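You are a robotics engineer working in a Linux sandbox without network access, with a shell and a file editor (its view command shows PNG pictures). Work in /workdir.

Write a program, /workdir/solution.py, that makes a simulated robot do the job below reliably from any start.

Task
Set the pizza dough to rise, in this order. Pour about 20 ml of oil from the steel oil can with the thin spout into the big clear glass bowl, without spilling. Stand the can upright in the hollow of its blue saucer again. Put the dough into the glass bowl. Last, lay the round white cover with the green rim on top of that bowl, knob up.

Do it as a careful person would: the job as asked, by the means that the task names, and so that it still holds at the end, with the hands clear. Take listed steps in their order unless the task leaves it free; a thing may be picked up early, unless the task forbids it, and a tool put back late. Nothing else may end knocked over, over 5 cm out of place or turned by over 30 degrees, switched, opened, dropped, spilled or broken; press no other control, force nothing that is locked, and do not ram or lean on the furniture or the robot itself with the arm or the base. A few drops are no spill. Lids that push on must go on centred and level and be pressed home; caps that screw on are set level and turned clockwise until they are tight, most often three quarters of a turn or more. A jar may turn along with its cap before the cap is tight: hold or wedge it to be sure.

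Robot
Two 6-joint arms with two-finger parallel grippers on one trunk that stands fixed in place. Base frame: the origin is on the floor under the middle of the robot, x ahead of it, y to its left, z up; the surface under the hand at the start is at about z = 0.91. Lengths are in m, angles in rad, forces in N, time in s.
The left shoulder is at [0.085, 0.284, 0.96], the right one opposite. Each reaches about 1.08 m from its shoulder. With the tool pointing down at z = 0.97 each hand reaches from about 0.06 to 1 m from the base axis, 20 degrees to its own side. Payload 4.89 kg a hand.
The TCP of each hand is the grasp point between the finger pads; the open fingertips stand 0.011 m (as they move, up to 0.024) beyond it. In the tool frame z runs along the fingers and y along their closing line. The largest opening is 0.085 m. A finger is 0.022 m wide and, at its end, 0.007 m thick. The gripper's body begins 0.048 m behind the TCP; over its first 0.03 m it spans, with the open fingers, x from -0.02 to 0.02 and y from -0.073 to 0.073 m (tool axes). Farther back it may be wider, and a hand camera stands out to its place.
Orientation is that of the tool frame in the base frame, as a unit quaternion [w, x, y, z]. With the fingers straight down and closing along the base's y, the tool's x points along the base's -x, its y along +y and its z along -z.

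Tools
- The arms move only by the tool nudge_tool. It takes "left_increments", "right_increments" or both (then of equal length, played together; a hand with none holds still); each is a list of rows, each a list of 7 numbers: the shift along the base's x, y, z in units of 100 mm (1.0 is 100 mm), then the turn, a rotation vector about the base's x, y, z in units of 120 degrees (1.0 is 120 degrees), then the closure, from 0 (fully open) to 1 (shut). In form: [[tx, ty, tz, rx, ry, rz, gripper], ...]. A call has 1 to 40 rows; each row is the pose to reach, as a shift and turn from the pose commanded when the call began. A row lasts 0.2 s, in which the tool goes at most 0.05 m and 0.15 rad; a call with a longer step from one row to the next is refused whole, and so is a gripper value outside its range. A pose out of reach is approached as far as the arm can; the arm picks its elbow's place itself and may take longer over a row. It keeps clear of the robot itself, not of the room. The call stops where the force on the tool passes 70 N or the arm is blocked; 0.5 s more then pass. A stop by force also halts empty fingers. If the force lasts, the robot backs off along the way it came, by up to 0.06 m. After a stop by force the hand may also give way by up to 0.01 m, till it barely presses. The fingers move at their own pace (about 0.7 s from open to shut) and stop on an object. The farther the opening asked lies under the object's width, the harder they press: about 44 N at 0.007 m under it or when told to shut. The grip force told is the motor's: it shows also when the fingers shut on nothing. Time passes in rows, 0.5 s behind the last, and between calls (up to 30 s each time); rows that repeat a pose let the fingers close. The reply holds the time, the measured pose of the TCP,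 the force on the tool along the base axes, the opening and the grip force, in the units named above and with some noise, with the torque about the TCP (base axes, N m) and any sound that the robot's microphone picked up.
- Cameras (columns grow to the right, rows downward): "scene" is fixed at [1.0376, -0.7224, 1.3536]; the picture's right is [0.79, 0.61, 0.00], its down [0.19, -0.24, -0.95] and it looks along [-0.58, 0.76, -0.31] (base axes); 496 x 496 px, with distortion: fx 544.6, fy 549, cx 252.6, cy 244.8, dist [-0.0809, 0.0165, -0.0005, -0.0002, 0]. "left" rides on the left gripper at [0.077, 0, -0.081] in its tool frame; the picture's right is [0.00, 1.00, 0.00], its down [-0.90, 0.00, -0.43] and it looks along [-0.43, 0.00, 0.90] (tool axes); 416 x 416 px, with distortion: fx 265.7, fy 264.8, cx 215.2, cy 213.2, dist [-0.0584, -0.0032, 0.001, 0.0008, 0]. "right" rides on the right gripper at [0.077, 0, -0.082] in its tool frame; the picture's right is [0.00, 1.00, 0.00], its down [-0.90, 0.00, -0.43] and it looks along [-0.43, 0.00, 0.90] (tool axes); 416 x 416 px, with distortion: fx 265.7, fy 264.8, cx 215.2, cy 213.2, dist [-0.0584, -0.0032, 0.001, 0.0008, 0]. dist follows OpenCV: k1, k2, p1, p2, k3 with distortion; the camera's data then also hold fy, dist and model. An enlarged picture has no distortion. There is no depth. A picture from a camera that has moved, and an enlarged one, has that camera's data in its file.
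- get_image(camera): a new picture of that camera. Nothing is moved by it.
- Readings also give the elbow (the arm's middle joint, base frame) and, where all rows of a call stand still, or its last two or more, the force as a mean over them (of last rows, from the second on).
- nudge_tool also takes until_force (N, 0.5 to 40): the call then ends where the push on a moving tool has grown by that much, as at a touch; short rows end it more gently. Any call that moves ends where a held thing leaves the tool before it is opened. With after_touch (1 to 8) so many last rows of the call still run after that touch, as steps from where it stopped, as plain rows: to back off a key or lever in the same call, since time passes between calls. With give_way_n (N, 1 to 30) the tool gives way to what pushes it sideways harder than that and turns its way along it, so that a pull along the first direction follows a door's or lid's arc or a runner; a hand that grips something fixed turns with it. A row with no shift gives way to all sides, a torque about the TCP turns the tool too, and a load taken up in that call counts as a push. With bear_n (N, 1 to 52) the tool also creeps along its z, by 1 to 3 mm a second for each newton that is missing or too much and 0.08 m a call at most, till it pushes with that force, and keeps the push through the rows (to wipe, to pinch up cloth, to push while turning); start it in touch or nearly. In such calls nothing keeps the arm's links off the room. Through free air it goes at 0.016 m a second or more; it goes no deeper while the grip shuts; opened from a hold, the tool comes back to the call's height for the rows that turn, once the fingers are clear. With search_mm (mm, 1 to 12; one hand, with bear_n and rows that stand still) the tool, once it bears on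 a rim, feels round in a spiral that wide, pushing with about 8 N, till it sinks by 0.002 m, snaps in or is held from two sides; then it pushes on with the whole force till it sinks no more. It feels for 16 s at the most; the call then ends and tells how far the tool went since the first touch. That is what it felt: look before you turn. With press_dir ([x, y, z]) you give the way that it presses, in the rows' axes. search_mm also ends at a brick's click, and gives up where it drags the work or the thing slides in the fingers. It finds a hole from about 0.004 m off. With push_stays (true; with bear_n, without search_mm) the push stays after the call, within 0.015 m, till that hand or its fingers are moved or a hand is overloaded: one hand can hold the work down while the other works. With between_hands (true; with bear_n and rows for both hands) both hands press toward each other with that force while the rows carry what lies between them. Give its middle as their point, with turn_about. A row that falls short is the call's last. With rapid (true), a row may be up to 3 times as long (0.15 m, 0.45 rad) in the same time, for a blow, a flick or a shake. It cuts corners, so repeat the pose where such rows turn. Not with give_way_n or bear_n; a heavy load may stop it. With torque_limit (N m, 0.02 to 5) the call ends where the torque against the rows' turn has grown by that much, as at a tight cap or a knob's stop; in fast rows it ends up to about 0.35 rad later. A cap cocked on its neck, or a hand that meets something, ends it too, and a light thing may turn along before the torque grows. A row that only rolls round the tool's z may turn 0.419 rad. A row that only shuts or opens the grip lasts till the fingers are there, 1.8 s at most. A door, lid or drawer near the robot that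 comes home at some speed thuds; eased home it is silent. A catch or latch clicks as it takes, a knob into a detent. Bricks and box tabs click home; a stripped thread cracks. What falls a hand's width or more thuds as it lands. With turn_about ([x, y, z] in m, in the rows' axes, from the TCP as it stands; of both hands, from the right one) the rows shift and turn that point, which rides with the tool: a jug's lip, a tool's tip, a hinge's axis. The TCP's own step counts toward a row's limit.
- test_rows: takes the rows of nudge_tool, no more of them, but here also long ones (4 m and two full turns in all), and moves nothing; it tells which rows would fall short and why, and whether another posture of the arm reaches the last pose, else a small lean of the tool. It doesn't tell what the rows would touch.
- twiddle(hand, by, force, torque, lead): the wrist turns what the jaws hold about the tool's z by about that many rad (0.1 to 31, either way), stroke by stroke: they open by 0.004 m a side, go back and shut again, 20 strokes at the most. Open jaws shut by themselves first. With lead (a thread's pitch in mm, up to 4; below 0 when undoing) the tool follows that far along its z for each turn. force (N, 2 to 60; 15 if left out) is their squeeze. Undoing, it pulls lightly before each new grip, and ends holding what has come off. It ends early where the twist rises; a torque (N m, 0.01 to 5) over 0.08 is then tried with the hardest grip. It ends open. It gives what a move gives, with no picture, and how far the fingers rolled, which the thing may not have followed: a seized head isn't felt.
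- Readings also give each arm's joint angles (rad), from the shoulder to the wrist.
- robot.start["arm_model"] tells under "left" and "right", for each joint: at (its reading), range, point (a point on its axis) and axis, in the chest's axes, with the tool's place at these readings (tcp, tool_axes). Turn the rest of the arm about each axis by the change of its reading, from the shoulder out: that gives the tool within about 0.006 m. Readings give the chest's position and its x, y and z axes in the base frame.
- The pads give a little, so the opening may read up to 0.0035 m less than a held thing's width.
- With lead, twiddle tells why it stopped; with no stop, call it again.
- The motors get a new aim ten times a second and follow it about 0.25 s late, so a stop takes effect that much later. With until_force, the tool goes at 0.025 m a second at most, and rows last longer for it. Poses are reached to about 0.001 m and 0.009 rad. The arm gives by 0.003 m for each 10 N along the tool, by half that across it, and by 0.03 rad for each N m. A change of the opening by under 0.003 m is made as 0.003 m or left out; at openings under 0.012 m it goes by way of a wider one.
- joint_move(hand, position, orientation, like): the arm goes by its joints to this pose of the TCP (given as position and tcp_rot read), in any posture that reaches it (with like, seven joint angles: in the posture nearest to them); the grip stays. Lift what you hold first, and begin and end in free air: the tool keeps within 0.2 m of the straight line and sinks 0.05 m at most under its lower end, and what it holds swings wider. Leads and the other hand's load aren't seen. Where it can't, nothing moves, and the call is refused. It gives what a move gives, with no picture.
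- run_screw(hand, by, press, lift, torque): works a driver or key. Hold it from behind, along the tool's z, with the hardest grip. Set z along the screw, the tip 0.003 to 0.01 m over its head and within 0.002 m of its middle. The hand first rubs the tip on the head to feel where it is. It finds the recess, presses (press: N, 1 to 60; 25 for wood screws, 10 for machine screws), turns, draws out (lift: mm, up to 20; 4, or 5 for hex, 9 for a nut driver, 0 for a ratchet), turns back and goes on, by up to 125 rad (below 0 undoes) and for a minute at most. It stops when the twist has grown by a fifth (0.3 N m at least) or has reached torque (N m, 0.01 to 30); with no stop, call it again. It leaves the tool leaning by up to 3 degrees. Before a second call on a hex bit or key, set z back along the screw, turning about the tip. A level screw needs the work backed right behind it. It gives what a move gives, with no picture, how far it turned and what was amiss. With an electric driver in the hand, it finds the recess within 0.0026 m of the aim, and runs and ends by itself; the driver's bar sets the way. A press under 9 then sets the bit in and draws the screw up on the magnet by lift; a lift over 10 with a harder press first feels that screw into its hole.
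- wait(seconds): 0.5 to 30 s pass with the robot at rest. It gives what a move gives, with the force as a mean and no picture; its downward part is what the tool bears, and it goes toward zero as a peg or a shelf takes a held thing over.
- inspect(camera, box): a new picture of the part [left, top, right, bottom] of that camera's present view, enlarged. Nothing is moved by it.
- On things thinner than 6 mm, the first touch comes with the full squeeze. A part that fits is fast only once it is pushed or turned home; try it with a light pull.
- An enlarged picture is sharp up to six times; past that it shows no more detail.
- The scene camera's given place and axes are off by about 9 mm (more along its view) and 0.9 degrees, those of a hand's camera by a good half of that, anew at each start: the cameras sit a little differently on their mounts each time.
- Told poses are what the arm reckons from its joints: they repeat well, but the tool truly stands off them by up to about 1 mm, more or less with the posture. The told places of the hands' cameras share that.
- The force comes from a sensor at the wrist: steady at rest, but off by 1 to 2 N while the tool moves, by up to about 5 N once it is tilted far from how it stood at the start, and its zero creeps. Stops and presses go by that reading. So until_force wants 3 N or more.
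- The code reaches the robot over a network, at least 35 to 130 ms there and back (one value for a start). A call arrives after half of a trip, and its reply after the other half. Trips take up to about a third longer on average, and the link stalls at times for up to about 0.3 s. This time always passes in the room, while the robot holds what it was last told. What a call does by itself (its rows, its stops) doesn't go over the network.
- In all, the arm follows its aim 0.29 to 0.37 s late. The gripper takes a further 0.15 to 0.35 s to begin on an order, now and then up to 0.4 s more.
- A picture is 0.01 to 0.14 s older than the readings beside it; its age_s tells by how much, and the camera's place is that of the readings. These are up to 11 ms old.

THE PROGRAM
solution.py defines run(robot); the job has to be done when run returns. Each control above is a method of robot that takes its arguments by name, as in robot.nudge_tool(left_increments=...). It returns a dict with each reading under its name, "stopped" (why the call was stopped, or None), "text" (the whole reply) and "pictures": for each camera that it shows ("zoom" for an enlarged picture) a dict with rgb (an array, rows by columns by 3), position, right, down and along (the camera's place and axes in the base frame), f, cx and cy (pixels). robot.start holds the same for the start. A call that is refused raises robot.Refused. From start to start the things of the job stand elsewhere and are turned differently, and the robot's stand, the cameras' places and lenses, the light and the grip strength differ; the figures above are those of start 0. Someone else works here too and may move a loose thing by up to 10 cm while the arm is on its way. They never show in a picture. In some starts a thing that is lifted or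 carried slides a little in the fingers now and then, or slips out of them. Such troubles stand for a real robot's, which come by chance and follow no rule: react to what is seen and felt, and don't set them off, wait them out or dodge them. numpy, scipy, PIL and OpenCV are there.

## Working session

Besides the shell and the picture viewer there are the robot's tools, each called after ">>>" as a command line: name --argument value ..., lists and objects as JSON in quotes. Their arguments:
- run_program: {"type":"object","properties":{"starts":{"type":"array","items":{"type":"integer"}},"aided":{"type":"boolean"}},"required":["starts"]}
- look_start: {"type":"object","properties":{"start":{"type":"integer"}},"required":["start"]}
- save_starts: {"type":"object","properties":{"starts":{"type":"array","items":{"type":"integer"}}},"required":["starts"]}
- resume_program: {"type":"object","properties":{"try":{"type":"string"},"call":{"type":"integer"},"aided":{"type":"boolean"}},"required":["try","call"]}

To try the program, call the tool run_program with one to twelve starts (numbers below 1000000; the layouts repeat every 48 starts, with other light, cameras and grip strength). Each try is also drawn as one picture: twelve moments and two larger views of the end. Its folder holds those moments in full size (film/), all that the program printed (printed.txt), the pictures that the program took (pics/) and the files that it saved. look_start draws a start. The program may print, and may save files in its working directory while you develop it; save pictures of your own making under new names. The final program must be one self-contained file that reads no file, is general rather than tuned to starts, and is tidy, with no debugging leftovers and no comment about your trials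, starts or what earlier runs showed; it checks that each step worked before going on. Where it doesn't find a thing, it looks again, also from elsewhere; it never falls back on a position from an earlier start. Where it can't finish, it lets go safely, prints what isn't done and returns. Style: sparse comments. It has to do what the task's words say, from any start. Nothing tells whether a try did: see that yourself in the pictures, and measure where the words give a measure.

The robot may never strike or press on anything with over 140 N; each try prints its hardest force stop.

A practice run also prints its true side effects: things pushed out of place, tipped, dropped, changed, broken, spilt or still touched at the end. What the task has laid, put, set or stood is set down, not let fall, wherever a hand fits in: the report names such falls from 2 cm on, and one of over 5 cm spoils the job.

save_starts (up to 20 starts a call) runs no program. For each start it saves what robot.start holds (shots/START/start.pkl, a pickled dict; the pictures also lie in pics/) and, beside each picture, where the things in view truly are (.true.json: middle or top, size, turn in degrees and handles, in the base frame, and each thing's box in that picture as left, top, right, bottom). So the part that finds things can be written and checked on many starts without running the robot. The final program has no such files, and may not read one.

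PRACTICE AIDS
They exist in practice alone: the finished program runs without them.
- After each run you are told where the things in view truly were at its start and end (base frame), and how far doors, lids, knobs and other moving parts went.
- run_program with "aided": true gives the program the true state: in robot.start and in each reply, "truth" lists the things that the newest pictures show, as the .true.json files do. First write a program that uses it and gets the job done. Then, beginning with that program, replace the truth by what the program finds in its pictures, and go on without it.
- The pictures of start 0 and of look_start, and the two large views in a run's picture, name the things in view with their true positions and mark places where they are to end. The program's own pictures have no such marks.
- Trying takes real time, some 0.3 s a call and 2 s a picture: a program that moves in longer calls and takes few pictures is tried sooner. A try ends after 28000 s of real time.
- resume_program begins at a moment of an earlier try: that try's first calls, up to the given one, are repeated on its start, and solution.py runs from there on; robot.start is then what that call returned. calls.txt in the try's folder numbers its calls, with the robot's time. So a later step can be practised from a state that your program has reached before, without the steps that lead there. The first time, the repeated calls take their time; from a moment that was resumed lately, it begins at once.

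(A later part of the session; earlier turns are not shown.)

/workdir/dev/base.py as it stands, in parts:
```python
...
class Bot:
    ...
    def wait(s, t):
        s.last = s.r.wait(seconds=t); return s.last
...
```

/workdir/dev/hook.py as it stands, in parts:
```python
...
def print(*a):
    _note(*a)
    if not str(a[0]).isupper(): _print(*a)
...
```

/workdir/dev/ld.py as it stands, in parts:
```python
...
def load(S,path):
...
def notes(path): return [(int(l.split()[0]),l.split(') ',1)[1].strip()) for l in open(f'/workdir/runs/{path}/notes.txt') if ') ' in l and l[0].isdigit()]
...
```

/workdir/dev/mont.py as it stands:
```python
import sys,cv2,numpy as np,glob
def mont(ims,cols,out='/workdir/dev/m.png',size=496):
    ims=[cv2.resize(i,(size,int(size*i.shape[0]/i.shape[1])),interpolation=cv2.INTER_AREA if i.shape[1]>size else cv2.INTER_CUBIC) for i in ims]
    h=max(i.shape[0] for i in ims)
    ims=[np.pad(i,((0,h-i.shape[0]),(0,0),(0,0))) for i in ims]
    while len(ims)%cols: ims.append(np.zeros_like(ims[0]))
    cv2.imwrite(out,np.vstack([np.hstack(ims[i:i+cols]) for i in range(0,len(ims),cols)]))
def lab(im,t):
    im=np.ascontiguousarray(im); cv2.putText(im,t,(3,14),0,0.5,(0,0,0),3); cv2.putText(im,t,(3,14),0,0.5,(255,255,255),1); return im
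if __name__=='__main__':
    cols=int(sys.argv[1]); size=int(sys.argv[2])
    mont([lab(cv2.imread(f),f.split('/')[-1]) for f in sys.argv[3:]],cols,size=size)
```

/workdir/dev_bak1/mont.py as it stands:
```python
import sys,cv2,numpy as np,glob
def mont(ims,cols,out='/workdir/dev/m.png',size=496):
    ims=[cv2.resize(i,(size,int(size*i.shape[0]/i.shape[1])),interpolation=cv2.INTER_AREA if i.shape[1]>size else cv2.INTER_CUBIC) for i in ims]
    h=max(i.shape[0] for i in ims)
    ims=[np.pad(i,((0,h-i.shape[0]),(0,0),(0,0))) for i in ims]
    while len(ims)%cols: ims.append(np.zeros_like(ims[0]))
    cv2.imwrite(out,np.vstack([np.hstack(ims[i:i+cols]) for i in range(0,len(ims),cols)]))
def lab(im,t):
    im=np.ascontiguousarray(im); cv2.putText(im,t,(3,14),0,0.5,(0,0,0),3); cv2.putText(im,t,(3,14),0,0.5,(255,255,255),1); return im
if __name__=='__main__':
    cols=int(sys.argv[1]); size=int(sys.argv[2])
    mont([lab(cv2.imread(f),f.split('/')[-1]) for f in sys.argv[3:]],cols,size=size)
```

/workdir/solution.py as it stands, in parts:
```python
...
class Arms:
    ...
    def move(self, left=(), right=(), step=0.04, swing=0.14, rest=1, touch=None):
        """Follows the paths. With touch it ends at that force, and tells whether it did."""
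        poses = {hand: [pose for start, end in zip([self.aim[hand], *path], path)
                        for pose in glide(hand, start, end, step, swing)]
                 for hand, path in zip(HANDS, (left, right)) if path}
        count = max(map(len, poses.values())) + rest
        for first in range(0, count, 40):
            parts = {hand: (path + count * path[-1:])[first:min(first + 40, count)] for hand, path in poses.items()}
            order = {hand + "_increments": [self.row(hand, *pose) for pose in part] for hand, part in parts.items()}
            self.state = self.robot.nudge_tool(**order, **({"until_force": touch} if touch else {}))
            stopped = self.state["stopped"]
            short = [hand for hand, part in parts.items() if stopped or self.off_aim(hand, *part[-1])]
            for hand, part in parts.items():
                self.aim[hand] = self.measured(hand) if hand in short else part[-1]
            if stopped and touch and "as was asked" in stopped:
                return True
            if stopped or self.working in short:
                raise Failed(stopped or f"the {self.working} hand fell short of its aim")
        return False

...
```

```bash
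cd /workdir; cat dev/p4.py
```

```text
# ---------------------------------------------------------------- grips and paths

def overhead(x, y, yaw):
    return np.array([x, y, TABLE + 0.39]), turn(yaw * DEG * Z) @ DOWN


SURVEY = [(overhead(0.48, 0.26, 75), overhead(0.48, -0.12, -75)),
          (overhead(0.64, 0.38, -85), overhead(0.62, -0.20, 85)),
          (overhead(0.62, 0.18, 0), overhead(0.62, -0.20, 0)),
          (overhead(0.44, 0.34, 30), overhead(0.42, -0.10, 0)),
          (overhead(0.66, 0.44, 20), overhead(0.60, -0.42, -20))]
PARK = {"left": overhead(0.5, 0.35, 0), "right": overhead(0.5, -0.35, 0)}
CAN_GRIP_Z, CAN_OPENING, CAN_LIFT = 0.115, 0.079, 0.165
KNOB_GRIP_Z = KNOB_H - 0.002

# From where a camera watches: bearing, distance and height.
WATCH_CAN = -100 * DEG, 0.33, 0.42
WATCH_OIL = -130 * DEG, 0.2, 0.42
WATCH_DOUGH = 80 * DEG, 0.33, 0.46
WATCH_COVER = -90 * DEG, 0.38, 0.4


def can_path(foot, ahead):
    """Poses from over the can in to its grip: the fingers pass inside the spout and the handle."""
    return [(foot + height * Z - back * heading(ahead), turn(ahead * Z) @ turn((pitch - 90) * DEG * Y) @ DOWN)
            for back, height, pitch in ((0.11, 0.29, 78), (0.095, 0.2, 58), (0.072, 0.14, 45),
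                                        (0.032, 0.12, 30), (0.003, CAN_GRIP_Z, 30))]


def can_approach(foot, axes):
    side = axes[:, 1] * np.sign(axes[:, 1] @ (foot - ARM_BASE["left"]))
    return min((can_path(foot, azimuth(side) + skew * DEG) for skew in (0, 4, 8, 12)),
               key=lambda path: max(strain("left", *pose) for pose in path))


def dough_grip(middle, length, bowl):
    """The right hand's axes: closing across the dough, if it can with its camera away from the bowl."""
    yaw = length if heading(length) @ (bowl - middle) > 0 else length + np.pi
    return min((turn(angle * Z) @ DOWN for angle in (yaw, yaw + np.pi)),
               key=lambda axes: round(strain("right", middle, axes), 3))


def dough_carry(bowl, height):
    """The right hand over the bowl, its camera to one side, leaning as far as the reach needs."""
    out = azimuth(bowl - ARM_BASE["right"])
    upright = turn((out + 80 * DEG) * Z) @ DOWN
    return min(((at(bowl, height), turn(lean * DEG * heading(out - np.pi / 2)) @ upright) for lean in range(0, 46, 5)),
               key=lambda pose: strain("right", *pose))


def knob_grip(foot, slant, bowl):
    """The left hand's axes at the cover and over the bowl: the same lean, camera upward."""
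    def axes(yaw, lean):
        return turn(yaw * DEG * Z) @ turn(lean * DEG * Y) @ DOWN

    def effort(lean, first, last):
        taking = slant @ axes(first, lean)
        return (sum(strain("left", foot + height * slant[:, 2], taking) for height in (0.04, 0.2))
                + max(0, taking[2, 2] + 0.55) + strain("left", at(bowl, RIM_Z + 0.14), axes(last, lean))
                + 1e-5 * (5 * abs(lean - 20) + 2 * abs(first + 75) + abs(last + 135)))
    lean, first, last = min(itertools.product(range(10, 56, 5), range(-180, -29, 15), range(-195, -104, 15)),
                            key=lambda choice: effort(*choice))
    return slant @ axes(first, lean), axes(last, lean)


def clear_of(point, obstacle, distance):
    away = at(point - obstacle, 0)
    return point + unit(away) * max(0, distance - np.linalg.norm(away))


# ---------------------------------------------------------------- the job

class Job:
    """The left hand takes the can and the cover, the right the dough; the free hand's camera watches."""

    def __init__(self, robot):
        self.arms = Arms(robot)
        self.troubles = Failed, robot.Refused
        self.bowl = self.saucer = self.can = self.dough = self.cover = None
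        self.cover_home = None
        self.thing = None  # what is being handled
        self.home = None  # while that is held: its own place and the hand's axes there
        self.in_hand = None  # its foot and axes in the working hand's frame
        self.oil = 0.0

    def attempt(self, thing, hand, step, needed):
        """Does a step. After a mishap it puts back what it holds, looks round and tries again."""
        self.thing = thing
        for count in range(7):
            try:
                if count or self.bowl is None:
                    self.survey(needed)
                self.arms.working = hand
                step()
                return True
            except self.troubles as trouble:
                print(f"Trouble with the {thing}: {trouble}")
                if not self.clear_hands():
                    break
        return False

    def survey(self, needed):
        arms = self.arms
        views = [arms.look(hand) for hand in HANDS]
        for left, right in SURVEY:
            arms.move([left], [right], rest=2)
            views += [arms.look(hand) for hand in HANDS]
            if len(views) < 6:
                continue
            mounts, agreeing = calibrate(views)
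            if agreeing > 200:
                arms.mounts, seen = mounts, find_things(views)
                if all(name in seen for name in needed):
                    vars(self).update(seen)
                    return
        raise Failed("not all of these were found: " + ", ".join(needed))

    # ---- holding, carrying and letting go

    def hold(self, foot, thing_axes):
        position, axes = self.arms.measured(self.arms.working)
        self.in_hand = (foot - position) @ axes, axes.T @ thing_axes

    def held_pose(self):
        position, axes = self.arms.measured(self.arms.working)
        return position + axes @ self.in_hand[0], axes @ self.in_hand[1]

    def held_screen(self, fit):
        foot, axes = self.held_pose()
        return [foot + fit.hull @ axes.T]

    def holding(self, foot, axes):
        """The hand's pose that gives what it holds this foot and these axes."""
        hand_axes = axes @ self.in_hand[1].T
        return foot - hand_axes @ self.in_hand[0], hand_axes

    def holding_level(self, foot, hand_axes):
        return self.holding(foot, levelled(hand_axes @ self.in_hand[1]))

    def check_hold(self, fit):
        """Measures anew how the thing sits in the left hand."""
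        arms = self.arms
        if arms.opening("left") < 0.01:
            raise Failed("it is no longer in the hand")
        foot, axes = self.held_pose()
        views = [arms.look("left"), arms.zoom("right", foot + axes @ fit.middle, 0.165)]
        foot, axes, score = fit(views).loose(foot, axes, arms.measured("left")[0])
        if score < fit.least:
            raise Failed("it is not seen between the fingers")
        self.hold(foot, axes)

    def close_up(self, place, rings, fit):
        level, radius, _ = rings[0]
        return self.arms.zoom("right", place + level * Z, radius + 0.04, self.held_screen(fit))

    def hover(self, place, rings, watch, fit, path):
        """Follows path(place) until the round thing is seen to be there. Gives its place and picture."""
        arms, (bearing, offset, height) = self.arms, watch
        changes = [0, 25, -25, 50]
        for _ in range(7):
            arms.move(path(place), [arms.viewpoint("right", place, bearing + changes[0] * DEG, offset, height)],
                      step=0.03, swing=0.12, rest=2)
            rough, _ = find_round([arms.look("right", self.held_screen(fit))], rings, place)
            view = self.close_up(rough, rings, fit)
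            found, score = find_round([view], rings, rough, 0.02)
            if score < 0.2:
                changes = changes[1:] + changes[:1]
            elif apart(found, place) < 0.007:
                self.check_hold(fit)
                return place, view
            else:
                place = found
        raise Failed("the place that it is to go to is not to be seen")

    def set_down(self, place, rings, watch, fit, path, seat_z, hand_axes):
        """Lowers the held thing onto a round one until it is felt and seen to rest level there."""
        arms = self.arms
        for _ in range(4):
            place, before = self.hover(place, rings, watch, fit, path)
            seat = at(place, seat_z)
            arms.move([self.holding_level(seat + 0.035 * Z, hand_axes)], step=0.018, swing=0.06)
            now = self.close_up(place, rings, fit)
            before.screens = now.screens
            before.correct(arms.mounts["right"])
            (was, clear), (found, score) = (find_round([view], rings, place, 0.02) for view in (before, now))
            if apart(was, found) > 0.006 or score < 0.7 * clear:
                continue
            self.check_hold(fit)
            arms.move([self.holding_level(seat + height * Z, hand_axes) for height in (0.028, 0.015)],
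                      step=0.008, swing=0.05)
            touched = arms.shift("left", -0.03 * Z, step=0.0015, touch=4)
            self.check_hold(fit)
            foot, axes = self.held_pose()
            if touched and np.linalg.norm(foot - seat) < 0.009 and axes[2, 2] > np.cos(6 * DEG):
                self.let_go()
                return place
            arms.shift("left", 0.04 * Z, step=0.008)
        raise Failed("it doesn't come to rest in its place")

    def let_go(self):
        arms, hand, self.home = self.arms, self.arms.working, None
        position, axes = arms.aim[hand]
        if self.thing == "can" and axes[2, 2] > -0.8:
            arms.grip(hand, CAN_OPENING)
            path = can_path(position - CAN_GRIP_Z * Z, azimuth(axes[:, 2]))
            arms.move([(position - 0.03 * axes[:, 2], axes), path[2]], step=0.012, swing=0.08, rest=0)
            arms.move(path[1::-1], step=0.03, rest=2)
        else:
            arms.grip(hand, max(0.065, arms.opening_asked[hand]))
            arms.shift(hand, 0.05 * Z, step=0.012, rest=0)
            arms.opening_asked[hand] = OPEN
            arms.move(**{hand: [(at(position, max(position[2] + 0.05, RIM_Z + 0.14)), axes)]}, rest=2)

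    def put_back(self):
        arms, hand, (foot, home_axes) = self.arms, self.arms.working, self.home
        position, axes = arms.aim[hand]
        target, target_axes = self.holding_level(foot + 0.035 * Z, home_axes)
        path = [(target, target_axes)]
        if apart(position, target) > 0.03:
            height = target[2] + 0.13
            path[:0] = (at(position, max(height, position[2])), axes), (at(target, height), target_axes)
        arms.move(**{hand: path}, step=0.02, swing=0.1)
        arms.shift(hand, -0.05 * Z, step=0.003, touch=5)

    def clear_hands(self):
        arms, hand = self.arms, self.arms.working
        for _ in range(3):
            try:
                if self.home and arms.opening(hand) > 0.007:
                    self.put_back()
                if hand:
                    self.let_go()
                arms.working = None
                return True
            except self.troubles as trouble:
                print(f"Trouble in letting go: {trouble}")
        return False

    # ---- oil

    def oil_bowl(self):
        if self.oil >= ENOUGH_ML:
            self.watch_can(0)
            if self.can_is_home():
                return
        self.take_can()
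        for _ in range(4):
            if self.oil < ENOUGH_ML:
                self.pour()
        hand_axes = self.home[1]
        self.saucer = self.set_down(self.saucer, SAUCER, WATCH_CAN, CanFit,
                                    lambda saucer: [self.holding_level(saucer + CAN_LIFT * Z, hand_axes)],
                                    SAUCER_FLOOR, hand_axes)
        if not self.can_is_home():
            raise Failed("it doesn't stand in its saucer")
        if self.oil < ENOUGH_ML:
            raise Failed("too little oil came out")

    def watch_can(self, change):
        arms = self.arms
        foot = self.can[0] if self.can else at(self.saucer, SAUCER_FLOOR)
        bearing = azimuth(ARM_BASE["left"] - foot) + change * DEG
        arms.opening_asked["left"] = CAN_OPENING
        arms.move([arms.viewpoint("left", foot + 0.09 * Z, bearing, 0.19, 0.3)],
                  [arms.viewpoint("right", foot, *WATCH_CAN)], rest=2)
        return foot

    def see_can(self, near):
        fit = CanFit([self.arms.look("left")])
        for far in (False, True):
            foot, axes, score = fit.standing(near, far=far)
            if score > 0.29:
                self.can = foot, axes
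                return True
        return False

    def can_is_home(self):
        return self.see_can(at(self.saucer, SAUCER_FLOOR)) and apart(self.can[0], self.saucer) < 0.008

    def take_can(self):
        arms = self.arms
        for change in (0, 0, 30, -30):
            aimed = self.watch_can(change)
            if not self.see_can(aimed) or apart(self.can[0], aimed) > 0.04:
                continue
            (foot, axes), path = self.can, can_approach(*self.can)
            arms.move(path[:3], step=0.03, rest=2)
            foot, axes, score = CanFit([arms.look("left")]).standing(foot, azimuth(axes[:, 0]), 24 * DEG)
            if score > 0.21:
                self.can = foot, axes
                break
            arms.move(path[1::-1], step=0.03, rest=0)
        else:
            raise Failed("it is not to be seen standing")
        arms.move(can_approach(*self.can)[2:], step=0.012, swing=0.08)
        self.hold(*self.can)
        self.check_hold(CanFit)
        if apart(self.held_pose()[0], self.can[0]) > 0.01:
            raise Failed("it has moved")
        if not 0.054 < arms.grip("left", 0) < 0.068:
            raise Failed("the fingers missed its body")
        self.hold(*self.can)
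        self.home = self.can[0], arms.aim["left"][1]
        arms.shift("left", 0.03 * Z, step=0.008, rest=0)
        arms.shift("left", (CAN_LIFT - 0.03) * Z, step=0.02)
        self.check_hold(CanFit)

    def pour_pose(self, bowl, spout, tilt):
        cos, sin = np.cos(tilt * DEG), np.sin(tilt * DEG)
        tip = at(bowl, RIM_Z + 0.025 + max(0.19 * cos - 0.028 * sin, 0.125 * cos - 0.01 * sin, 0.015))
        axes = turn(spout * Z) @ turn(tilt * DEG * Y)
        return self.holding(tip - 0.03 * heading(spout) - axes @ (SPOUT[-1, :2] @ [X, Z]), axes)

    def spout_heading(self, bowl):
        square = azimuth(bowl - ARM_BASE["left"]) + (10 + 90 * np.sign(self.in_hand[1][1, 0])) * DEG
        return min((square + change * DEG for change in (0, 15, -15, 30, -30)),
                   key=lambda spout: max(strain("left", *self.pour_pose(bowl, spout, tilt)) for tilt in (0, 45, 90)))

    def pour(self):
        """Tips the can until a thin stream runs, and back when the puddle is large enough."""
        arms = self.arms
        self.bowl, _ = self.hover(self.bowl, BOWL, WATCH_OIL, CanFit,
                                  lambda bowl: [self.pour_pose(bowl, self.spout_heading(bowl), 0)])
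        bowl, spout, earlier = self.bowl, self.spout_heading(self.bowl), self.oil

        def tip(start, end, rest):
            tilts = np.linspace(start, end, int(abs(end - start) / 7) + 2)[1:]
            arms.move([self.pour_pose(bowl, spout, tilt) for tilt in tilts], rest=rest)
            return end

        def bowl_view():
            return arms.zoom("right", at(bowl, BOWL_FLOOR), 0.11)

        def measure():
            view = bowl_view()
            in_place = find_round([view], BOWL, bowl, 0.008)[1] > 0.21
            if in_place:
                self.oil = max(self.oil, earlier + puddle_gain(before, view, bowl))
            return in_place

        tilt = tip(0, 15, 1)
        before, history = bowl_view(), []
        for _ in range(80):
            if not measure():
                break
            history = history[-3:] + [(arms.state["clock"], self.oil)]
            flow = (self.oil - history[0][1]) / max(arms.state["clock"] - history[0][0], 0.5)
            print("POUR", tilt, round(self.oil, 1), round(flow, 2), arms.state.get("left_mean force"))  # DEV
            if self.oil + 2 * min(flow, 2.2) >= OIL_ML or (tilt >= 95 and flow < 0.05):
                break
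            more = 5 if self.oil < earlier + 0.3 else 1.5 if flow < 0.8 else 0
            tilt = tip(tilt, min(tilt + more, 95), 0)
        tilt = tip(tilt, max(tilt - 25, 0), 5)
        measure()
        tip(tilt, 0, 1)
        print(f"About {self.oil:.0f} ml of oil are in the bowl.")
        self.check_hold(CanFit)

    # ---- dough

    def see_dough(self, near, slack, z=TABLE + 0.025):
        found = find_dough([self.arms.look("right")], near, [(self.cover[0], COVER_R + 0.01)], z)
        if not found or apart(found[0], near) > slack:
            raise Failed("it is not where it was expected")
        return found

    def take_dough(self):
        """Sinks the open fingers into the dough on both sides, then shuts them."""
        arms = self.arms
        arms.move([arms.viewpoint("left", self.bowl, *WATCH_DOUGH)],
                  [(at(self.dough[0], TABLE + 0.2), dough_grip(*self.dough, self.bowl))], rest=2)
        middle, length = self.see_dough(self.dough[0], 0.12)
        axes = dough_grip(middle, length, self.bowl)
        arms.move(right=[(at(middle, TABLE + height), axes) for height in (0.17, 0.08)], step=0.03, rest=2)
        empty = arms.lift_force("right")
        self.see_dough(middle, 0.015)
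        arms.move(right=[(at(middle, TABLE + 0.052), axes)], step=0.007)
        self.see_dough(middle, 0.02)
        arms.move(right=[(at(middle, TABLE + 0.02), axes)], step=0.006)
        arms.grip("right", 0)
        self.home = at(middle, TABLE), axes
        self.hold(at(middle, TABLE - 0.035), np.eye(3))  # it hangs lower than it lay
        arms.shift("right", 0.025 * Z, step=0.004)
        arms.shift("right", 0.06 * Z, step=0.01, rest=2)
        print("DOUGH", arms.opening("right"), arms.lift_force("right") - empty)  # DEV
        if arms.lift_force("right") > empty - 4:
            raise Failed("it didn't come along")

    def place_dough(self):
        arms = self.arms
        if apart(self.dough[0], self.bowl) < 0.06:
            return
        self.take_dough()
        carry = RIM_Z + 0.135
        arms.shift("right", (carry - arms.aim["right"][0][2]) * Z, step=0.03, rest=0)
        for _ in range(4):
            arms.move(right=[dough_carry(self.bowl, carry)], step=0.03, rest=2)
            aimed = self.bowl
            if self.see_bowl() and apart(self.bowl, aimed) < 0.015:
                break
        else:
            raise Failed("the bowl is not to be seen under it")
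        arms.move(right=[(at(self.bowl, BOWL_FLOOR + 0.1), arms.aim["right"][1])], step=0.02, rest=0)
        arms.shift("right", -0.06 * Z, step=0.004, touch=7)
        self.let_go()
        arms.move(right=[arms.viewpoint("right", self.bowl, -100 * DEG, 0.1, 0.4)], rest=2)
        if not self.see_bowl():
            raise Failed("the bowl is not to be seen round it")
        self.dough = self.see_dough(self.bowl, 0.05, BOWL_FLOOR + 0.035)

    def see_bowl(self):
        found, score = find_round([self.arms.look(hand) for hand in HANDS], BOWL, self.bowl)
        if score > 0.17:
            self.bowl = found
        return score > 0.17

    # ---- cover

    def take_cover(self):
        arms, (foot, slant) = self.arms, self.cover
        axes, last_axes = knob_grip(foot, slant, self.bowl)
        self.cover_home = self.cover_home or (foot, axes)
        arms.opening_asked["left"] = OPEN
        near = foot + 0.1 * slant[:, 2]
        arms.move([(at(near, TABLE + 0.28), axes), (near, axes)], [PARK["right"]], rest=2)
        seen, _, score = CoverFit([arms.look("left")]).loose(foot, slant, foot, reach=0)
        if score < 0.4 or np.linalg.norm(seen - foot) > 0.012:
            raise Failed("it is not where it was expected")
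        foot = at(seen, foot[2])
        arms.move([(foot + 0.07 * slant[:, 2], axes)], step=0.015, rest=0)
        if arms.move([(foot + KNOB_GRIP_Z * slant[:, 2], axes)], step=0.005, touch=8):
            raise Failed("the fingers met something on the way to its knob")
        if not 0.03 < arms.grip("left", 0) < 0.045:
            raise Failed("the fingers missed its knob")
        if foot[2] < TABLE + 0.005:
            self.cover_home = foot, axes
        self.home = self.cover_home
        self.hold(foot, slant)
        position, forward = arms.aim["left"][0], max(0, 0.35 - foot[0]) * X  # away from the shoulder
        arms.move([(position + 0.01 * Z, axes), (position + 0.03 * Z + forward, axes)], step=0.012, rest=0)
        return last_axes

    def place_cover(self):
        arms, hand_axes = self.arms, self.take_cover()
        can, can_axes = self.can
        tip = can + SPOUT[-1, 0] * can_axes[:, 0]

        def path(bowl):
            """Up, then round the can to over the bowl."""
            start = self.holding_level(at(self.held_pose()[0], RIM_Z + 0.09), arms.aim["left"][1])
            end = self.holding_level(clear_of(at(bowl, RIM_Z + 0.09), tip, COVER_R + 0.04), hand_axes)
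            room = min(0.27, apart(end[0], can))
            return [start, *[(clear_of(position, can, room), axes) for position, axes in glide("left", start, end, 0.08, 0.33)]]

        self.bowl = self.set_down(self.bowl, BOWL, WATCH_COVER, CoverFit, path, COVER_SEAT, hand_axes)
        found, score = find_round([arms.look("left")], COVER, self.bowl, z=COVER_SEAT)
        if score < 0.35 or apart(found, self.bowl) > 0.01:
            raise Failed("it doesn't lie squarely on the bowl")
        arms.shift("left", 0.06 * Z)


def run(robot):
    job = Job(robot)
    steps = [("oil poured and can put back", "can", "left", job.oil_bowl, ("bowl", "saucer", "dough", "cover")),
             ("dough in the bowl", "dough", "right", job.place_dough, ("bowl", "dough")),
             ("cover on the bowl", "cover", "left", job.place_cover, ("cover",))]
    while steps and job.attempt(*steps[0][1:]):
        del steps[0]
    print("Not done: " + "; ".join(step[0] for step in steps) if steps else "The dough is set to rise.")
```

```bash
cd /workdir; for s in 1 4 11 13 14 15 16 17; do echo == $s; cat runs/011_start$s/printed.txt | tail -8; done; ls runs/011_start4; cat dev/hook.py
```

```text
== 1
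About 21 ml of oil are in the bowl.
The dough is set to rise.
== 4
About 19 ml of oil are in the bowl.
Trouble with the cover: the fingers missed its knob
The dough is set to rise.
== 11
About 20 ml of oil are in the bowl.
The dough is set to rise.
== 13
About 21 ml of oil are in the bowl.
The dough is set to rise.
== 14
About 19 ml of oil are in the bowl.
The dough is set to rise.
== 15
About 19 ml of oil are in the bowl.
The dough is set to rise.
== 16
About 22 ml of oil are in the bowl.
The dough is set to rise.
== 17
About 22 ml of oil are in the bowl.
The dough is set to rise.
calls.txt
film
film.png
log.pkl
notes.txt
pics
printed.txt
solution.py


# ---- development logging
import pickle as _pk, time as _t, traceback as _tb
_run = run
_notes = []
def _fmt(x):
    if isinstance(x, np.ndarray):
        if x.shape == (3, 3): return 'yaw %.1f tilt %.1f' % (azimuth(x[:, 0]) / DEG, np.arccos(min(1, x[2, 2])) / DEG)
        return str(np.round(x, 4).tolist())
    if isinstance(x, (tuple, list)): return ' '.join(map(_fmt, x))
    if isinstance(x, (float, np.floating)): return '%.3f' % x
    return str(x)[:200]
class _Rec:
    def __init__(s, robot):
        s.r = robot; s.log = [('start', {}, robot.start)]; s.start = robot.start; s.Refused = robot.Refused; s.clock = 0; s.truth = {}; s.t0 = _t.time()
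    def __getattr__(s, n):
        f = getattr(s.r, n)
        def g(**k):
            o = f(**k); s.log.append((n, k, o)); s.clock = o.get('clock', s.clock)
            if o['stopped']: _note('STOP', o['stopped'][:90])
            for _l in o['text'].split('\n'):
                if 'sound' in _l or 'heard' in _l or 'out of reach' in _l or 'short by' in _l: _note('TEXT', _l)
            for t in o.get('truth', []):
                if t['name'] in ('oil can lid', 'round bowl cover', 'glass mixing bowl', 'blue saucer', 'pizza dough'):
                    s.truth[t['name']] = t
            return o
        return g
_rec = None; _depth = [0]
def _note(*a):
    _notes.append('%d %.1f (%d) ' % (len(_rec.log) - 1, _rec.clock, _t.time() - _rec.t0) + ' '.join(map(_fmt, a)))
def _wrap(f, name):
    def g(*a, **k):
        _depth[0] += 1
        try: r = f(*a, **k)
        finally: _depth[0] -= 1
        if not _depth[0]:
            tag = [n for n in ('BOWL', 'SAUCER', 'COVER') if len(a) > 1 and a[1] is globals()[n]]
            _note(name, *tag, r)
        return r
    return g
for _n in ('find_round', 'find_dough', 'cover_pose'):
    if _n in globals(): globals()[_n] = _wrap(globals()[_n], _n)
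CanFit.standing = _wrap(CanFit.standing, 'standing'); Fit.loose = _wrap(Fit.loose, 'loose')
_print = print
def print(*a):
    _note(*a)
    if not str(a[0]).isupper(): _print(*a)
def run(robot):
    global _rec
    _rec = _Rec(robot)
    try: _run(_rec)
    except Exception: _print(_tb.format_exc()[-700:])
    finally:
        _note('END'); _pk.dump(_rec.log, open('log.pkl', 'wb')); open('notes.txt', 'w').write('\n'.join(_notes) + '\n')
```

```bash
cd /workdir; grep -v POUR runs/011_start4/notes.txt | tail -42; cat dev/ld.py; cat dev/tr.py
```

```text
60 57.0 (196) find_round BOWL [0.708, -0.054, 0.91] 0.348
62 58.2 (210) find_round BOWL [0.708, -0.054, 0.91] 0.348
64 60.9 (230) find_round BOWL [0.708, -0.054, 0.91] 0.345
65 63.2 (235) About 19 ml of oil are in the bowl.
67 63.2 (243) loose [0.7514, 0.0445, 1.0686] yaw -122.3 tilt 1.0 0.182
69 67.6 (255) find_round SAUCER [0.614, 0.227, 0.91] 0.464
70 67.6 (257) find_round SAUCER [0.613, 0.228, 0.91] 0.473
72 67.6 (263) loose [0.6153, 0.2296, 1.0742] yaw -120.5 tilt 1.3 0.218
74 71.8 (274) find_round SAUCER [0.612, 0.222, 0.91] 0.363
74 71.8 (274) find_round SAUCER [0.612, 0.222, 0.91] 0.372
76 71.8 (279) loose [0.6171, 0.2261, 0.9483] yaw -121.8 tilt 1.3 0.176
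78 78.5 (293) STOP stopped in row 14 (left hand): the force on the tool changed by as much as was asked; the 
80 78.5 (299) loose [0.614, 0.2304, 0.9134] yaw -121.1 tilt 0.9 0.185
84 86.4 (313) standing [0.6144, 0.2294, 0.914] yaw -121.0 tilt 0.0 0.411
86 90.0 (319) find_dough [0.519, -0.3173, 0.935] 1.559
88 92.4 (323) find_dough [0.5179, -0.3169, 0.935] 1.587
90 94.2 (329) find_dough [0.5179, -0.3159, 0.935] 1.586
94 103.4 (369) DOUGH 0.016 -7.590
98 108.6 (404) find_round BOWL [0.707, -0.052, 0.91] 0.249
100 113.6 (444) STOP stopped in row 9 (right hand): the force on the tool changed by as much as was asked; the 
106 121.7 (486) find_round BOWL [0.708, -0.052, 0.91] 0.296
107 121.7 (488) find_dough [0.7044, -0.0513, 0.953] 1.918
109 126.7 (497) loose [0.307, 0.3614, 0.908] yaw 0.0 tilt 0.6 0.968
112 132.7 (512) Trouble with the cover: the fingers missed its knob
123 148.9 (559) find_round BOWL [0.707, -0.053, 0.91] 0.270
123 148.9 (560) find_round SAUCER [0.615, 0.229, 0.91] 0.331
123 148.9 (561) find_round COVER [0.334, 0.413, 0.91] 0.558
123 148.9 (562) find_round COVER [0.365, 0.353, 1.02] 0.133
123 148.9 (562) find_dough [0.7149, -0.0553, 0.935] 1.879
125 158.2 (582) loose [0.3344, 0.4134, 0.906] yaw 0.0 tilt 0.6 0.971
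131 173.9 (615) find_round BOWL [0.707, -0.057, 0.91] 0.325
132 173.9 (617) find_round BOWL [0.707, -0.056, 0.91] 0.334
134 173.9 (619) loose [0.7059, -0.0531, 1.1084] yaw -75.0 tilt 2.3 0.544
136 176.6 (624) find_round BOWL [0.706, -0.057, 0.91] 0.251
136 176.6 (625) find_round BOWL [0.706, -0.058, 0.91] 0.237
138 176.6 (628) loose [0.7073, -0.0526, 1.0553] yaw -75.0 tilt 0.6 0.545
140 182.5 (639) STOP stopped in row 13 (left hand): the force on the tool changed by as much as was asked; the 
142 182.5 (643) loose [0.7071, -0.0531, 1.0211] yaw -75.1 tilt 0.7 0.550
146 188.0 (669) find_round COVER [0.709, -0.055, 1.02] 0.649
147 189.3 (675) TEXT left hand out of reach, approached as far as the arm can: row 2 (row 2: joint 3 at its end (1 is at the shoulder); short by 0.01 m and 0.0 rad)
147 189.3 (675) The dough is set to rise.
147 189.3 (675) END
import pickle,glob,time,sys
sys.path.insert(0,'/workdir/dev')
from mont import mont,lab
import numpy as np
def load(S,path):
    L=pickle.load(open(glob.glob(f'/workdir/runs/{path}/log.pkl')[0],'rb'))
    views=[];T={};last=None
    for i,(n,k,o) in enumerate(L):
        if 'clock' in o: last=o
        T=dict(T); T.update({t['name']:t for t in o.get('truth',[])})
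        for c,p in o['pictures'].items():
            c=k.get('camera',c)
            f=()
            if c!='scene':
                q=last[c+'_tcp_rot']; f=S.finger_boxes(np.array(last[c+'_position']),S.Rotation.from_quat([*q[1:],q[0]]).as_matrix(),last[c+'_grip_width'])
            v=S.View(c,p,screens=f); v.T=T; v.call=i; v.last=last; v.zoom=n=='inspect'; views.append(v)
    return views,T,L
import cv2
def draw(S,v,base,axes):
    im=cv2.resize(v.rgb.astype(np.uint8)[...,::-1],None,fx=2,fy=2,interpolation=cv2.INTER_CUBIC)
    p,t,seen=S.can_outline((v.eye-base)@axes)
    for u in v.project(p[seen]@axes.T+base): cv2.circle(im,tuple(int(round(x*2+0.5)) for x in u),2,(0,255,0),-1)
    return im
def loadc(S,path):
    V,T,L=load(S,path)
    hv=[v for v in V if v.camera!='scene' and v.call>0][:6]
    m,_=S.calibrate(hv)
    for v in V:
        if v.camera!='scene': v.correct(m[v.camera])
    return {v.call:v for v in V if v.camera!='scene'},L
def notes(path): return [(int(l.split()[0]),l.split(') ',1)[1].strip()) for l in open(f'/workdir/runs/{path}/notes.txt') if ') ' in l and l[0].isdigit()]
def pose(S,o,h):
    q=o[h+'_tcp_rot']; return np.array(o[h+'_position']),S.Rotation.from_quat([*q[1:],q[0]]).as_matrix()
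def bgr(v,size=None): 
    im=np.ascontiguousarray(v.rgb.astype(np.uint8)[...,::-1]); return im
def dots(im,v,pts,col,r=1):
    for u in v.project(pts): cv2.circle(im,(int(round(u[0])),int(round(u[1]))),r,col,-1)
import sys,pickle; sys.path.insert(0,'/workdir/dev')
import numpy as np
L=pickle.load(open(f'/workdir/runs/{sys.argv[1]}/log.pkl','rb')); a,b=int(sys.argv[2]),int(sys.argv[3]); h=sys.argv[4]; names=sys.argv[5:]
for i in range(a,min(b+1,len(L))):
    n,k,o=L[i]
    s=f"{i} {n[:5]} "
    if 'clock' in o: s+=f"{o['clock']} r{len(k.get(h+'_increments',[]))} {o[h+'_position']} F{o[h+'_ft_force']} T{o[h+'_wrist_torque']} w{o[h+'_grip_width']} g{o[h+'_finger_force']}"
    for t in o.get('truth',[]):
        if any(x in t['name'] for x in names): s+=f" | {t['name'][-8:]} {t.get('centre')} {t.get('yaw','')} {t.get('tilt','')}"
    print(s)
```

View /workdir/runs/011_start4/film.png

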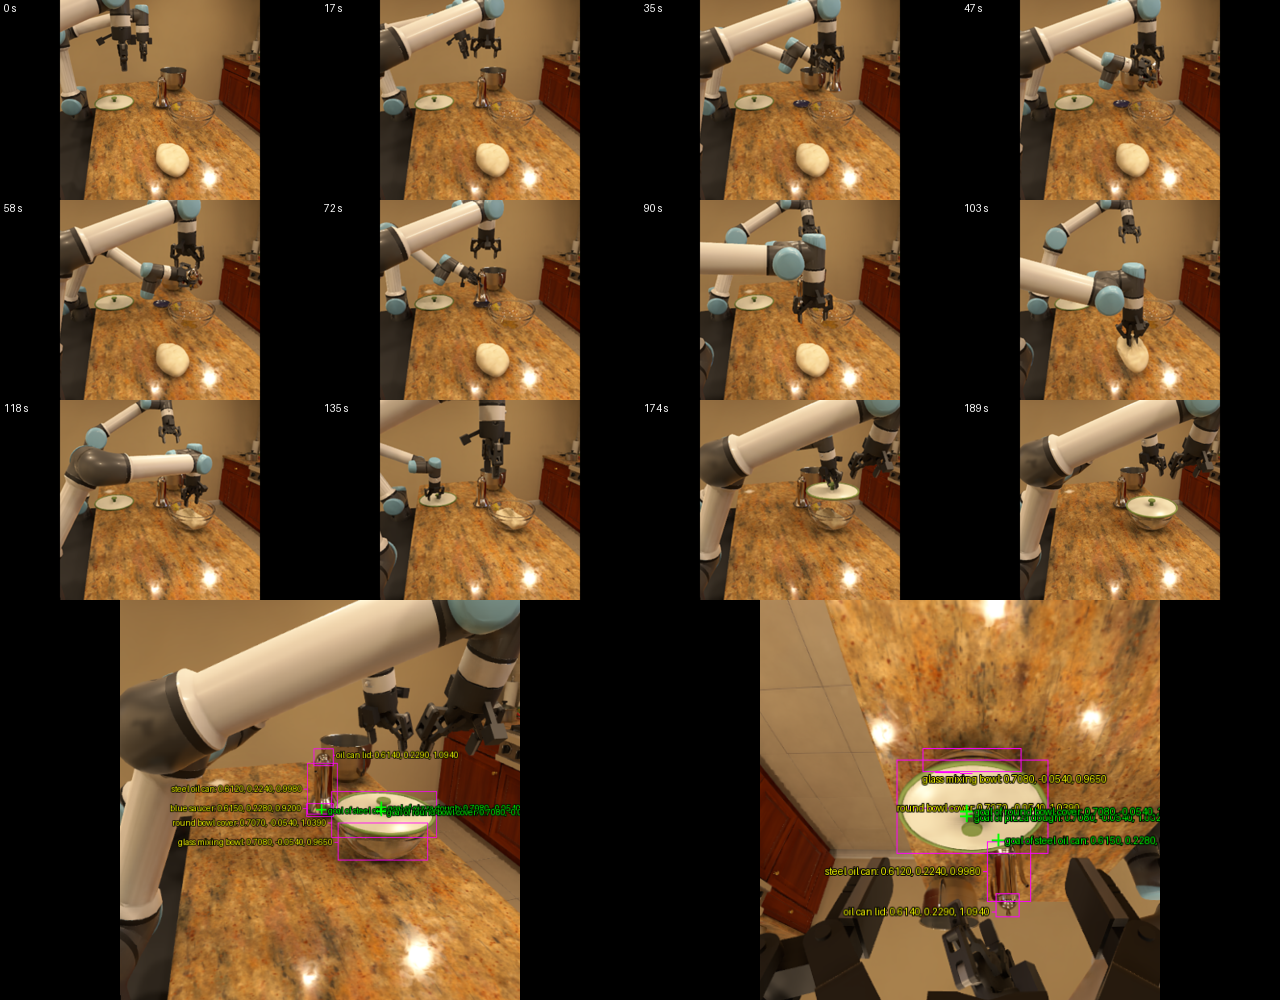

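```bash
cd /workdir; for s in 011_start13 011_start16 011_start14; do echo == $s; grep -E "POUR|About" runs/$s/notes.txt | cut -d' ' -f1,2,4- ; done; python3 - <<'E'
import pickle
L=pickle.load(open('/workdir/runs/011_start13/log.pkl','rb'))
for i,(n,k,o) in enumerate(L):
    if i in (49,): print(o['text']); print([ (t) for t in o['truth']])
E
```

```text
== 011_start13
28 40.6 POUR 15 0.000 0.000 None
30 41.9 POUR 20 0.000 0.000 None
32 43.2 POUR 25 0.000 0.000 None
34 44.5 POUR 30 0.000 0.000 None
36 45.7 POUR 35 0.000 0.000 None
38 47.0 POUR 40 0.000 0.000 None
40 48.2 POUR 45 0.000 0.000 None
42 49.5 POUR 50 0.000 0.000 None
44 50.7 POUR 55 0.000 0.000 None
46 52.0 POUR 60 0.800 0.220 None
48 53.3 POUR 61.500 2.000 0.530 None
50 54.5 POUR 63.000 2.900 0.760 None
52 55.7 POUR 64.500 7.700 1.860 None
54 56.9 POUR 64.500 10.200 2.290 0.290 -1.580 -3.720
56 58.1 POUR 64.500 12.300 2.610 0.280 -1.560 -3.710
58 59.3 POUR 64.500 14.800 1.960 0.260 -1.570 -3.650
60 60.5 POUR 64.500 17.200 1.930 0.290 -1.530 -3.640
63 65.9 About 21 ml of oil are in the bowl.
== 011_start16
28 38.9 POUR 15 0.000 0.000 None
30 40.0 POUR 20 0.000 0.000 None
32 41.1 POUR 25 0.000 0.000 None
34 42.2 POUR 30 0.000 0.000 None
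36 43.2 POUR 35 0.000 0.000 None
38 44.4 POUR 40 0.000 0.000 None
40 45.4 POUR 45 0.000 0.000 None
42 46.5 POUR 50 0.000 0.000 None
44 47.5 POUR 55 0.000 0.000 None
46 48.5 POUR 60 0.000 0.000 None
48 49.6 POUR 65 0.000 0.000 None
50 50.6 POUR 70 2.400 0.780 None
52 51.7 POUR 71.500 5.500 1.720 None
54 52.7 POUR 71.500 9.600 3.110 -0.930 0.240 -1.350
56 53.8 POUR 71.500 12.200 3.070 -0.940 0.250 -1.320
58 54.9 POUR 71.500 15.300 3.070 -0.930 0.240 -1.280
60 55.9 POUR 71.500 19.400 3.040 -0.970 0.250 -1.210
63 61.0 About 22 ml of oil are in the bowl.
== 011_start14
28 37.8 POUR 15 0.000 0.000 None
30 39.0 POUR 20 0.000 0.000 None
32 40.0 POUR 25 0.000 0.000 None
34 41.1 POUR 30 0.000 0.000 None
36 42.1 POUR 35 0.000 0.000 None
38 43.2 POUR 40 0.000 0.000 None
40 44.2 POUR 45 0.000 0.000 None
42 45.3 POUR 50 0.000 0.000 None
44 46.4 POUR 55 0.000 0.000 None
46 47.4 POUR 60 0.000 0.000 None
48 48.5 POUR 65 1.900 0.590 None
50 49.6 POUR 66.500 5.800 1.800 None
52 50.7 POUR 66.500 7.700 2.330 -0.860 -0.230 -4.010
54 51.8 POUR 66.500 9.700 2.370 -0.820 -0.270 -4.000
56 52.8 POUR 66.500 11.800 1.900 -0.840 -0.250 -3.940
58 53.9 POUR 66.500 14.400 2.090 -0.800 -0.240 -3.900
60 55.0 POUR 66.500 16.600 2.160 -0.790 -0.260 -3.870
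63 60.1 About 19 ml of oil are in the bowl.
clock: 54.5
left_position: [0.5443, -0.001, 1.1607]
left_tcp_rot: [0.53, 0.508, 0.617, 0.284]
left_ft_force: [0.6, -1.9, -3.4]
left_wrist_torque: [-0.12, 0.4, 0.28]
left_grip_width: 0.0613
left_finger_force: 22.1
left_joint angles: [0.672, 0.225, 0.0, 2.011, 3.494, 2.026, -1.038]
left_elbow: [0.1301, 0.355, 1.3739]
right_position: [0.4095, -0.1635, 1.2599]
right_tcp_rot: [0.066, -0.422, 0.904, 0.03]
right_ft_force: [0.6, -0.5, 0.3]
right_wrist_torque: [0.08, 0.08, 0.0]
right_grip_width: 0.0853
right_finger_force: 0.1
right_joint angles: [0.271, -0.232, 0.0, 1.51, 1.396, 1.489, -0.597]
right_elbow: [-0.0361, -0.4391, 1.3741]
left joints allow a turn about the tool's z of: [1.92, -4.014]
chest position: [-0.0, 0.0, 0.96]
chest axes: [[1.0, 0.0, -0.0001], [0.0, 1.0, 0.0], [0.0001, 0.0, 1.0]]
[{'name': 'steel oil can', 'centre': [0.566, 0.026, 1.137], 'size': [0.151, 0.104, 0.169], 'yaw': -130.0, 'tilt': 63, 'foot_top_z': [1.031, 1.243]}, {'name': 'glass mixing bowl', 'centre': [0.481, -0.077, 0.965], 'size': [0.25, 0.25, 0.111], 'yaw': -102.0, 'tilt': 0, 'foot_top_z': [0.91, 1.021]}, {'name': 'pizza dough', 'centre': [0.618, -0.321, 0.933], 'corners': [[0.67, -0.263, 0.933], [0.587, -0.238, 0.934], [0.57, -0.378, 0.932], [0.639, -0.406, 0.925]], 'top_z': 0.961}, {'name': 'round bowl cover', 'centre': [0.439, 0.381, 0.929], 'size': [0.281, 0.279, 0.041], 'yaw': -19.0, 'tilt': 0, 'foot_top_z': [0.908, 0.949]}, {'name': 'glass bowl rim', 'top': [0.481, -0.077, 1.02], 'size': [0.04, 0.04], 'yaw': -102.0}, {'name': 'oil can lid', 'centre': [0.515, -0.04, 1.185], 'handles': [[0.5, -0.059, 1.197]], 'moves': 'turns', 'axis': [-0.78, 0.62, 0.01], 'pivot': [0.531, -0.02, 1.21], 'now': -0.0, 'shut_open': [0.0, 105.0]}, {'name': 'brush bristles',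 'centre': [0.783, 0.139, 0.916], 'moves': 'turns', 'axis': [0.76, -0.65, 0.0], 'pivot': [0.795, 0.153, 0.917], 'now': 1.7, 'shut_open': [-60.0, 60.0]}, {'name': 'blue saucer', 'centre': [0.715, 0.228, 0.92], 'size': [0.119, 0.119, 0.02], 'yaw': -90.0, 'tilt': 0, 'foot_top_z': [0.91, 0.93]}, {'name': 'silicone basting brush', 'centre': [0.84, 0.205, 0.916], 'size': [0.136, 0.041, 0.013], 'yaw': -131.0, 'tilt': 0, 'foot_top_z': [0.91, 0.923]}]
```

```bash
cd /workdir; python3 - <<'E'
import glob,re,numpy as np
num=den=0
for d in sorted(glob.glob('runs/01[01]_*')):
    dep=float(re.search(r'PUDDLE_DEPTH = .*, ([\d.]+)',open(d+'/solution.py').read()).group(1))
    rows=[]
    for l in open(d+'/notes.txt'):
        if 'POUR' in l:
            p=l.split('POUR')[1].split()
            if len(p)==6: rows.append([float(l.split()[1])]+list(map(float,p)))
    if not rows: print(d,dep,'none'); continue
    R=np.array(rows); n=dd=0
    for t in set(R[:,1]):
        r=R[R[:,1]==t]; x=r[:,2]/dep*0.0033; x=x-x.mean(); n+=x@(r[:,6]-r[:,6].mean()); dd+=x@x
    num+=n;den+=dd
    print(d,dep,len(R),'slope %.4f +- %.4f'%(n/(dd+1e-9),0.017/np.sqrt(dd+1e-9)), 'flow',R[:,3].mean().round(2))
print(num/den,0.017/np.sqrt(den))
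E
```

```text
runs/010_start1 0.0033 5 slope 0.0101 +- 0.0021 flow 2.45
runs/010_start10 0.0033 3 slope 0.0147 +- 0.0030 flow 3.41
runs/010_start11 0.0033 6 slope 0.0060 +- 0.0017 flow 2.07
runs/010_start12 0.0033 5 slope 0.0034 +- 0.0021 flow 2.57
runs/010_start2 0.0033 3 slope 0.0111 +- 0.0027 flow 3.88
runs/010_start3 0.0033 6 slope 0.0067 +- 0.0023 flow 1.67
runs/010_start4 0.0033 none
runs/010_start5 0.0033 3 slope 0.0066 +- 0.0023 flow 2.82
runs/010_start6 0.0033 5 slope 0.0202 +- 0.0024 flow 2.3
runs/010_start7 0.0033 4 slope 0.0151 +- 0.0028 flow 2.63
runs/010_start8 0.0033 6 slope 0.0115 +- 0.0018 flow 1.94
runs/010_start9 0.0033 4 slope 0.0069 +- 0.0027 flow 2.48
runs/011_start1 0.0033 6 slope 0.0058 +- 0.0017 flow 2.32
runs/011_start11 0.0033 7 slope 0.0069 +- 0.0018 flow 1.58
runs/011_start13 0.0033 4 slope 0.0128 +- 0.0032 flow 2.2
runs/011_start14 0.0033 5 slope 0.0169 +- 0.0024 flow 2.17
runs/011_start15 0.0033 6 slope 0.0125 +- 0.0016 flow 1.96
runs/011_start16 0.0033 4 slope 0.0143 +- 0.0023 flow 3.07
runs/011_start17 0.0033 3 slope 0.0037 +- 0.0033 flow 3.66
runs/011_start4 0.0033 6 slope 0.0102 +- 0.0022 flow 1.92
0.009800206988616085 0.0004997790279777731
```

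```bash
cd /workdir; python3 - <<'E'
import glob,re,numpy as np,pickle
S=[]
for d in sorted(glob.glob('runs/01[01]_*')):
    rows=[]
    for l in open(d+'/notes.txt'):
        if 'POUR' in l:
            p=l.split('POUR')[1].split()
            if len(p)==6: rows.append([float(l.split()[1])]+list(map(float,p)))
    if not rows: continue
    R=np.array(rows); n=dd=0
    for t in set(R[:,1]):
        r=R[R[:,1]==t]; x=r[:,2]; x=x-x.mean(); n=n+x@(r[:,4:7]-r[:,4:7].mean(0)); dd+=x@x
    S.append(n/dd); print(d,np.round(n/dd,4))
S=np.array(S); print(S.mean(0),S.std(0))
L=pickle.load(open('/workdir/runs/011_start13/log.pkl','rb'))
print(L[55][2]['text'])
E
```

```text
runs/010_start1 [ 0.0019 -0.0027  0.0101]
runs/010_start10 [-0.      0.0012  0.0147]
runs/010_start11 [0.0028 0.0012 0.006 ]
runs/010_start12 [-0.0027 -0.      0.0034]
runs/010_start2 [-0.001  -0.0002  0.0111]
runs/010_start3 [-0.0014 -0.001   0.0067]
runs/010_start5 [0.0031 0.0058 0.0066]
runs/010_start6 [ 0.0052 -0.0027  0.0202]
runs/010_start7 [ 0.0012 -0.0083  0.0151]
runs/010_start8 [ 0.001  -0.0003  0.0115]
runs/010_start9 [0.0033 0.     0.0069]
runs/011_start1 [-0.0027  0.001   0.0058]
runs/011_start11 [0.0109 0.0036 0.0069]
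runs/011_start13 [-0.0008  0.0059  0.0128]
runs/011_start14 [ 0.0071 -0.0012  0.0169]
runs/011_start15 [-0.0033  0.0014  0.0125]
runs/011_start16 [-0.0036  0.0006  0.0143]
runs/011_start17 [ 0.0029 -0.0039  0.0037]
runs/011_start4 [0.0001 0.0015 0.0102]
[0.00126035 0.00010671 0.01028023] [0.0036428  0.00317224 0.00455659]
clock: 58.1
left_position: [0.5436, -0.0024, 1.1575]
left_tcp_rot: [0.532, 0.51, 0.608, 0.296]
left_ft_force: [0.2, -1.7, -3.8]
left_mean force: [0.28, -1.56, -3.71]
left_wrist_torque: [-0.14, 0.31, 0.26]
left_grip_width: 0.0613
left_finger_force: 22.0
left_joint angles: [0.681, 0.244, 0.0, 2.012, 3.533, 2.044, -1.068]
left_elbow: [0.1349, 0.3502, 1.3719]
right_position: [0.4095, -0.1635, 1.2599]
right_tcp_rot: [0.066, -0.422, 0.904, 0.03]
right_ft_force: [0.5, -0.6, 0.3]
right_mean force: [0.47, -0.54, 0.07]
right_wrist_torque: [0.09, 0.07, 0.0]
right_grip_width: 0.0853
right_finger_force: 0.0
right_joint angles: [0.271, -0.232, 0.0, 1.51, 1.396, 1.489, -0.597]
right_elbow: [-0.0361, -0.4391, 1.3741]
left joints allow a turn about the tool's z of: [1.92, -4.014]
chest position: [-0.0, 0.0, 0.96]
chest axes: [[1.0, 0.0, -0.0001], [0.0, 1.0, 0.0], [0.0001, 0.0, 1.0]]
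```

```bash
cd /workdir; cat > dev/mkreplay.py <<'E'
import pickle,sys,numpy as np
D={}
for r in sys.argv[1:]:
    L=pickle.load(open(f'/workdir/runs/{r}/log.pkl','rb'))
    N=[l for l in open(f'/workdir/runs/{r}/notes.txt')]
    first=int([l for l in N if 'POUR' in l][0].split()[0])-2
    ab=[l for l in N if 'About' in l][0]; last=int(ab.split()[0])
    calls=[(i,k,o['clock']) for i,(n,k,o) in enumerate(L[:last+1]) if n=='nudge_tool']
    T={}
    for n,k,o in L[:first]: T.update({t['name']:t for t in o.get('truth',[])})
    d=np.array(T['steel oil can']['centre'])-T['glass mixing bowl']['centre']; d[2]=0; d=d/np.linalg.norm(d)*1.9
    assert L[first][0]=='nudge_tool'
    D[tuple(np.round(L[0][2]['left_position'],3).tolist())]=(r,first,d.tolist(),calls,ab.strip())
    print(r,first,last,d,ab.strip())
open('/workdir/solution.py','w').write('import time,numpy as np\nD='+repr(D)+'''
def run(robot):
    key=min(D,key=lambda k:np.linalg.norm(np.array(k)-robot.start['left_position']))
    r,first,d,calls,ab=D[key]; off=None; now=0
    for i,k,c in calls:
        if i==first:
            g=k['left_increments'][0][6]
            robot.nudge_tool(left_increments=[[*(np.array(d)*t).tolist(),0,0,0,g] for t in [*np.linspace(0,1,9)[1:],1,1]])
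        if off is not None:
            time.sleep(max(0,c+off-now-0.2*len(k['left_increments'])-0.58))
        o=robot.nudge_tool(**k); now=o['clock']
        if o['stopped']: print(i,o['stopped'])
        if i==first: off=now-c
    print(r,ab,'lag',round(now-c-off,2))
    robot.wait(seconds=3)
''')
E
python3 dev/mkreplay.py 011_start13 011_start14 011_start16 011_start17
```

```text
011_start13 26 63 [1.21283815 1.46254012 0.        ] 63 65.9 (238) About 21 ml of oil are in the bowl.
011_start14 26 63 [0.84252782 1.70298176 0.        ] 63 60.1 (224) About 19 ml of oil are in the bowl.
011_start16 26 63 [1.16020183 1.50463674 0.        ] 63 61.0 (213) About 22 ml of oil are in the bowl.
011_start17 26 65 [1.31618574 1.37027556 0.        ] 65 62.9 (295) About 22 ml of oil are in the bowl.
```

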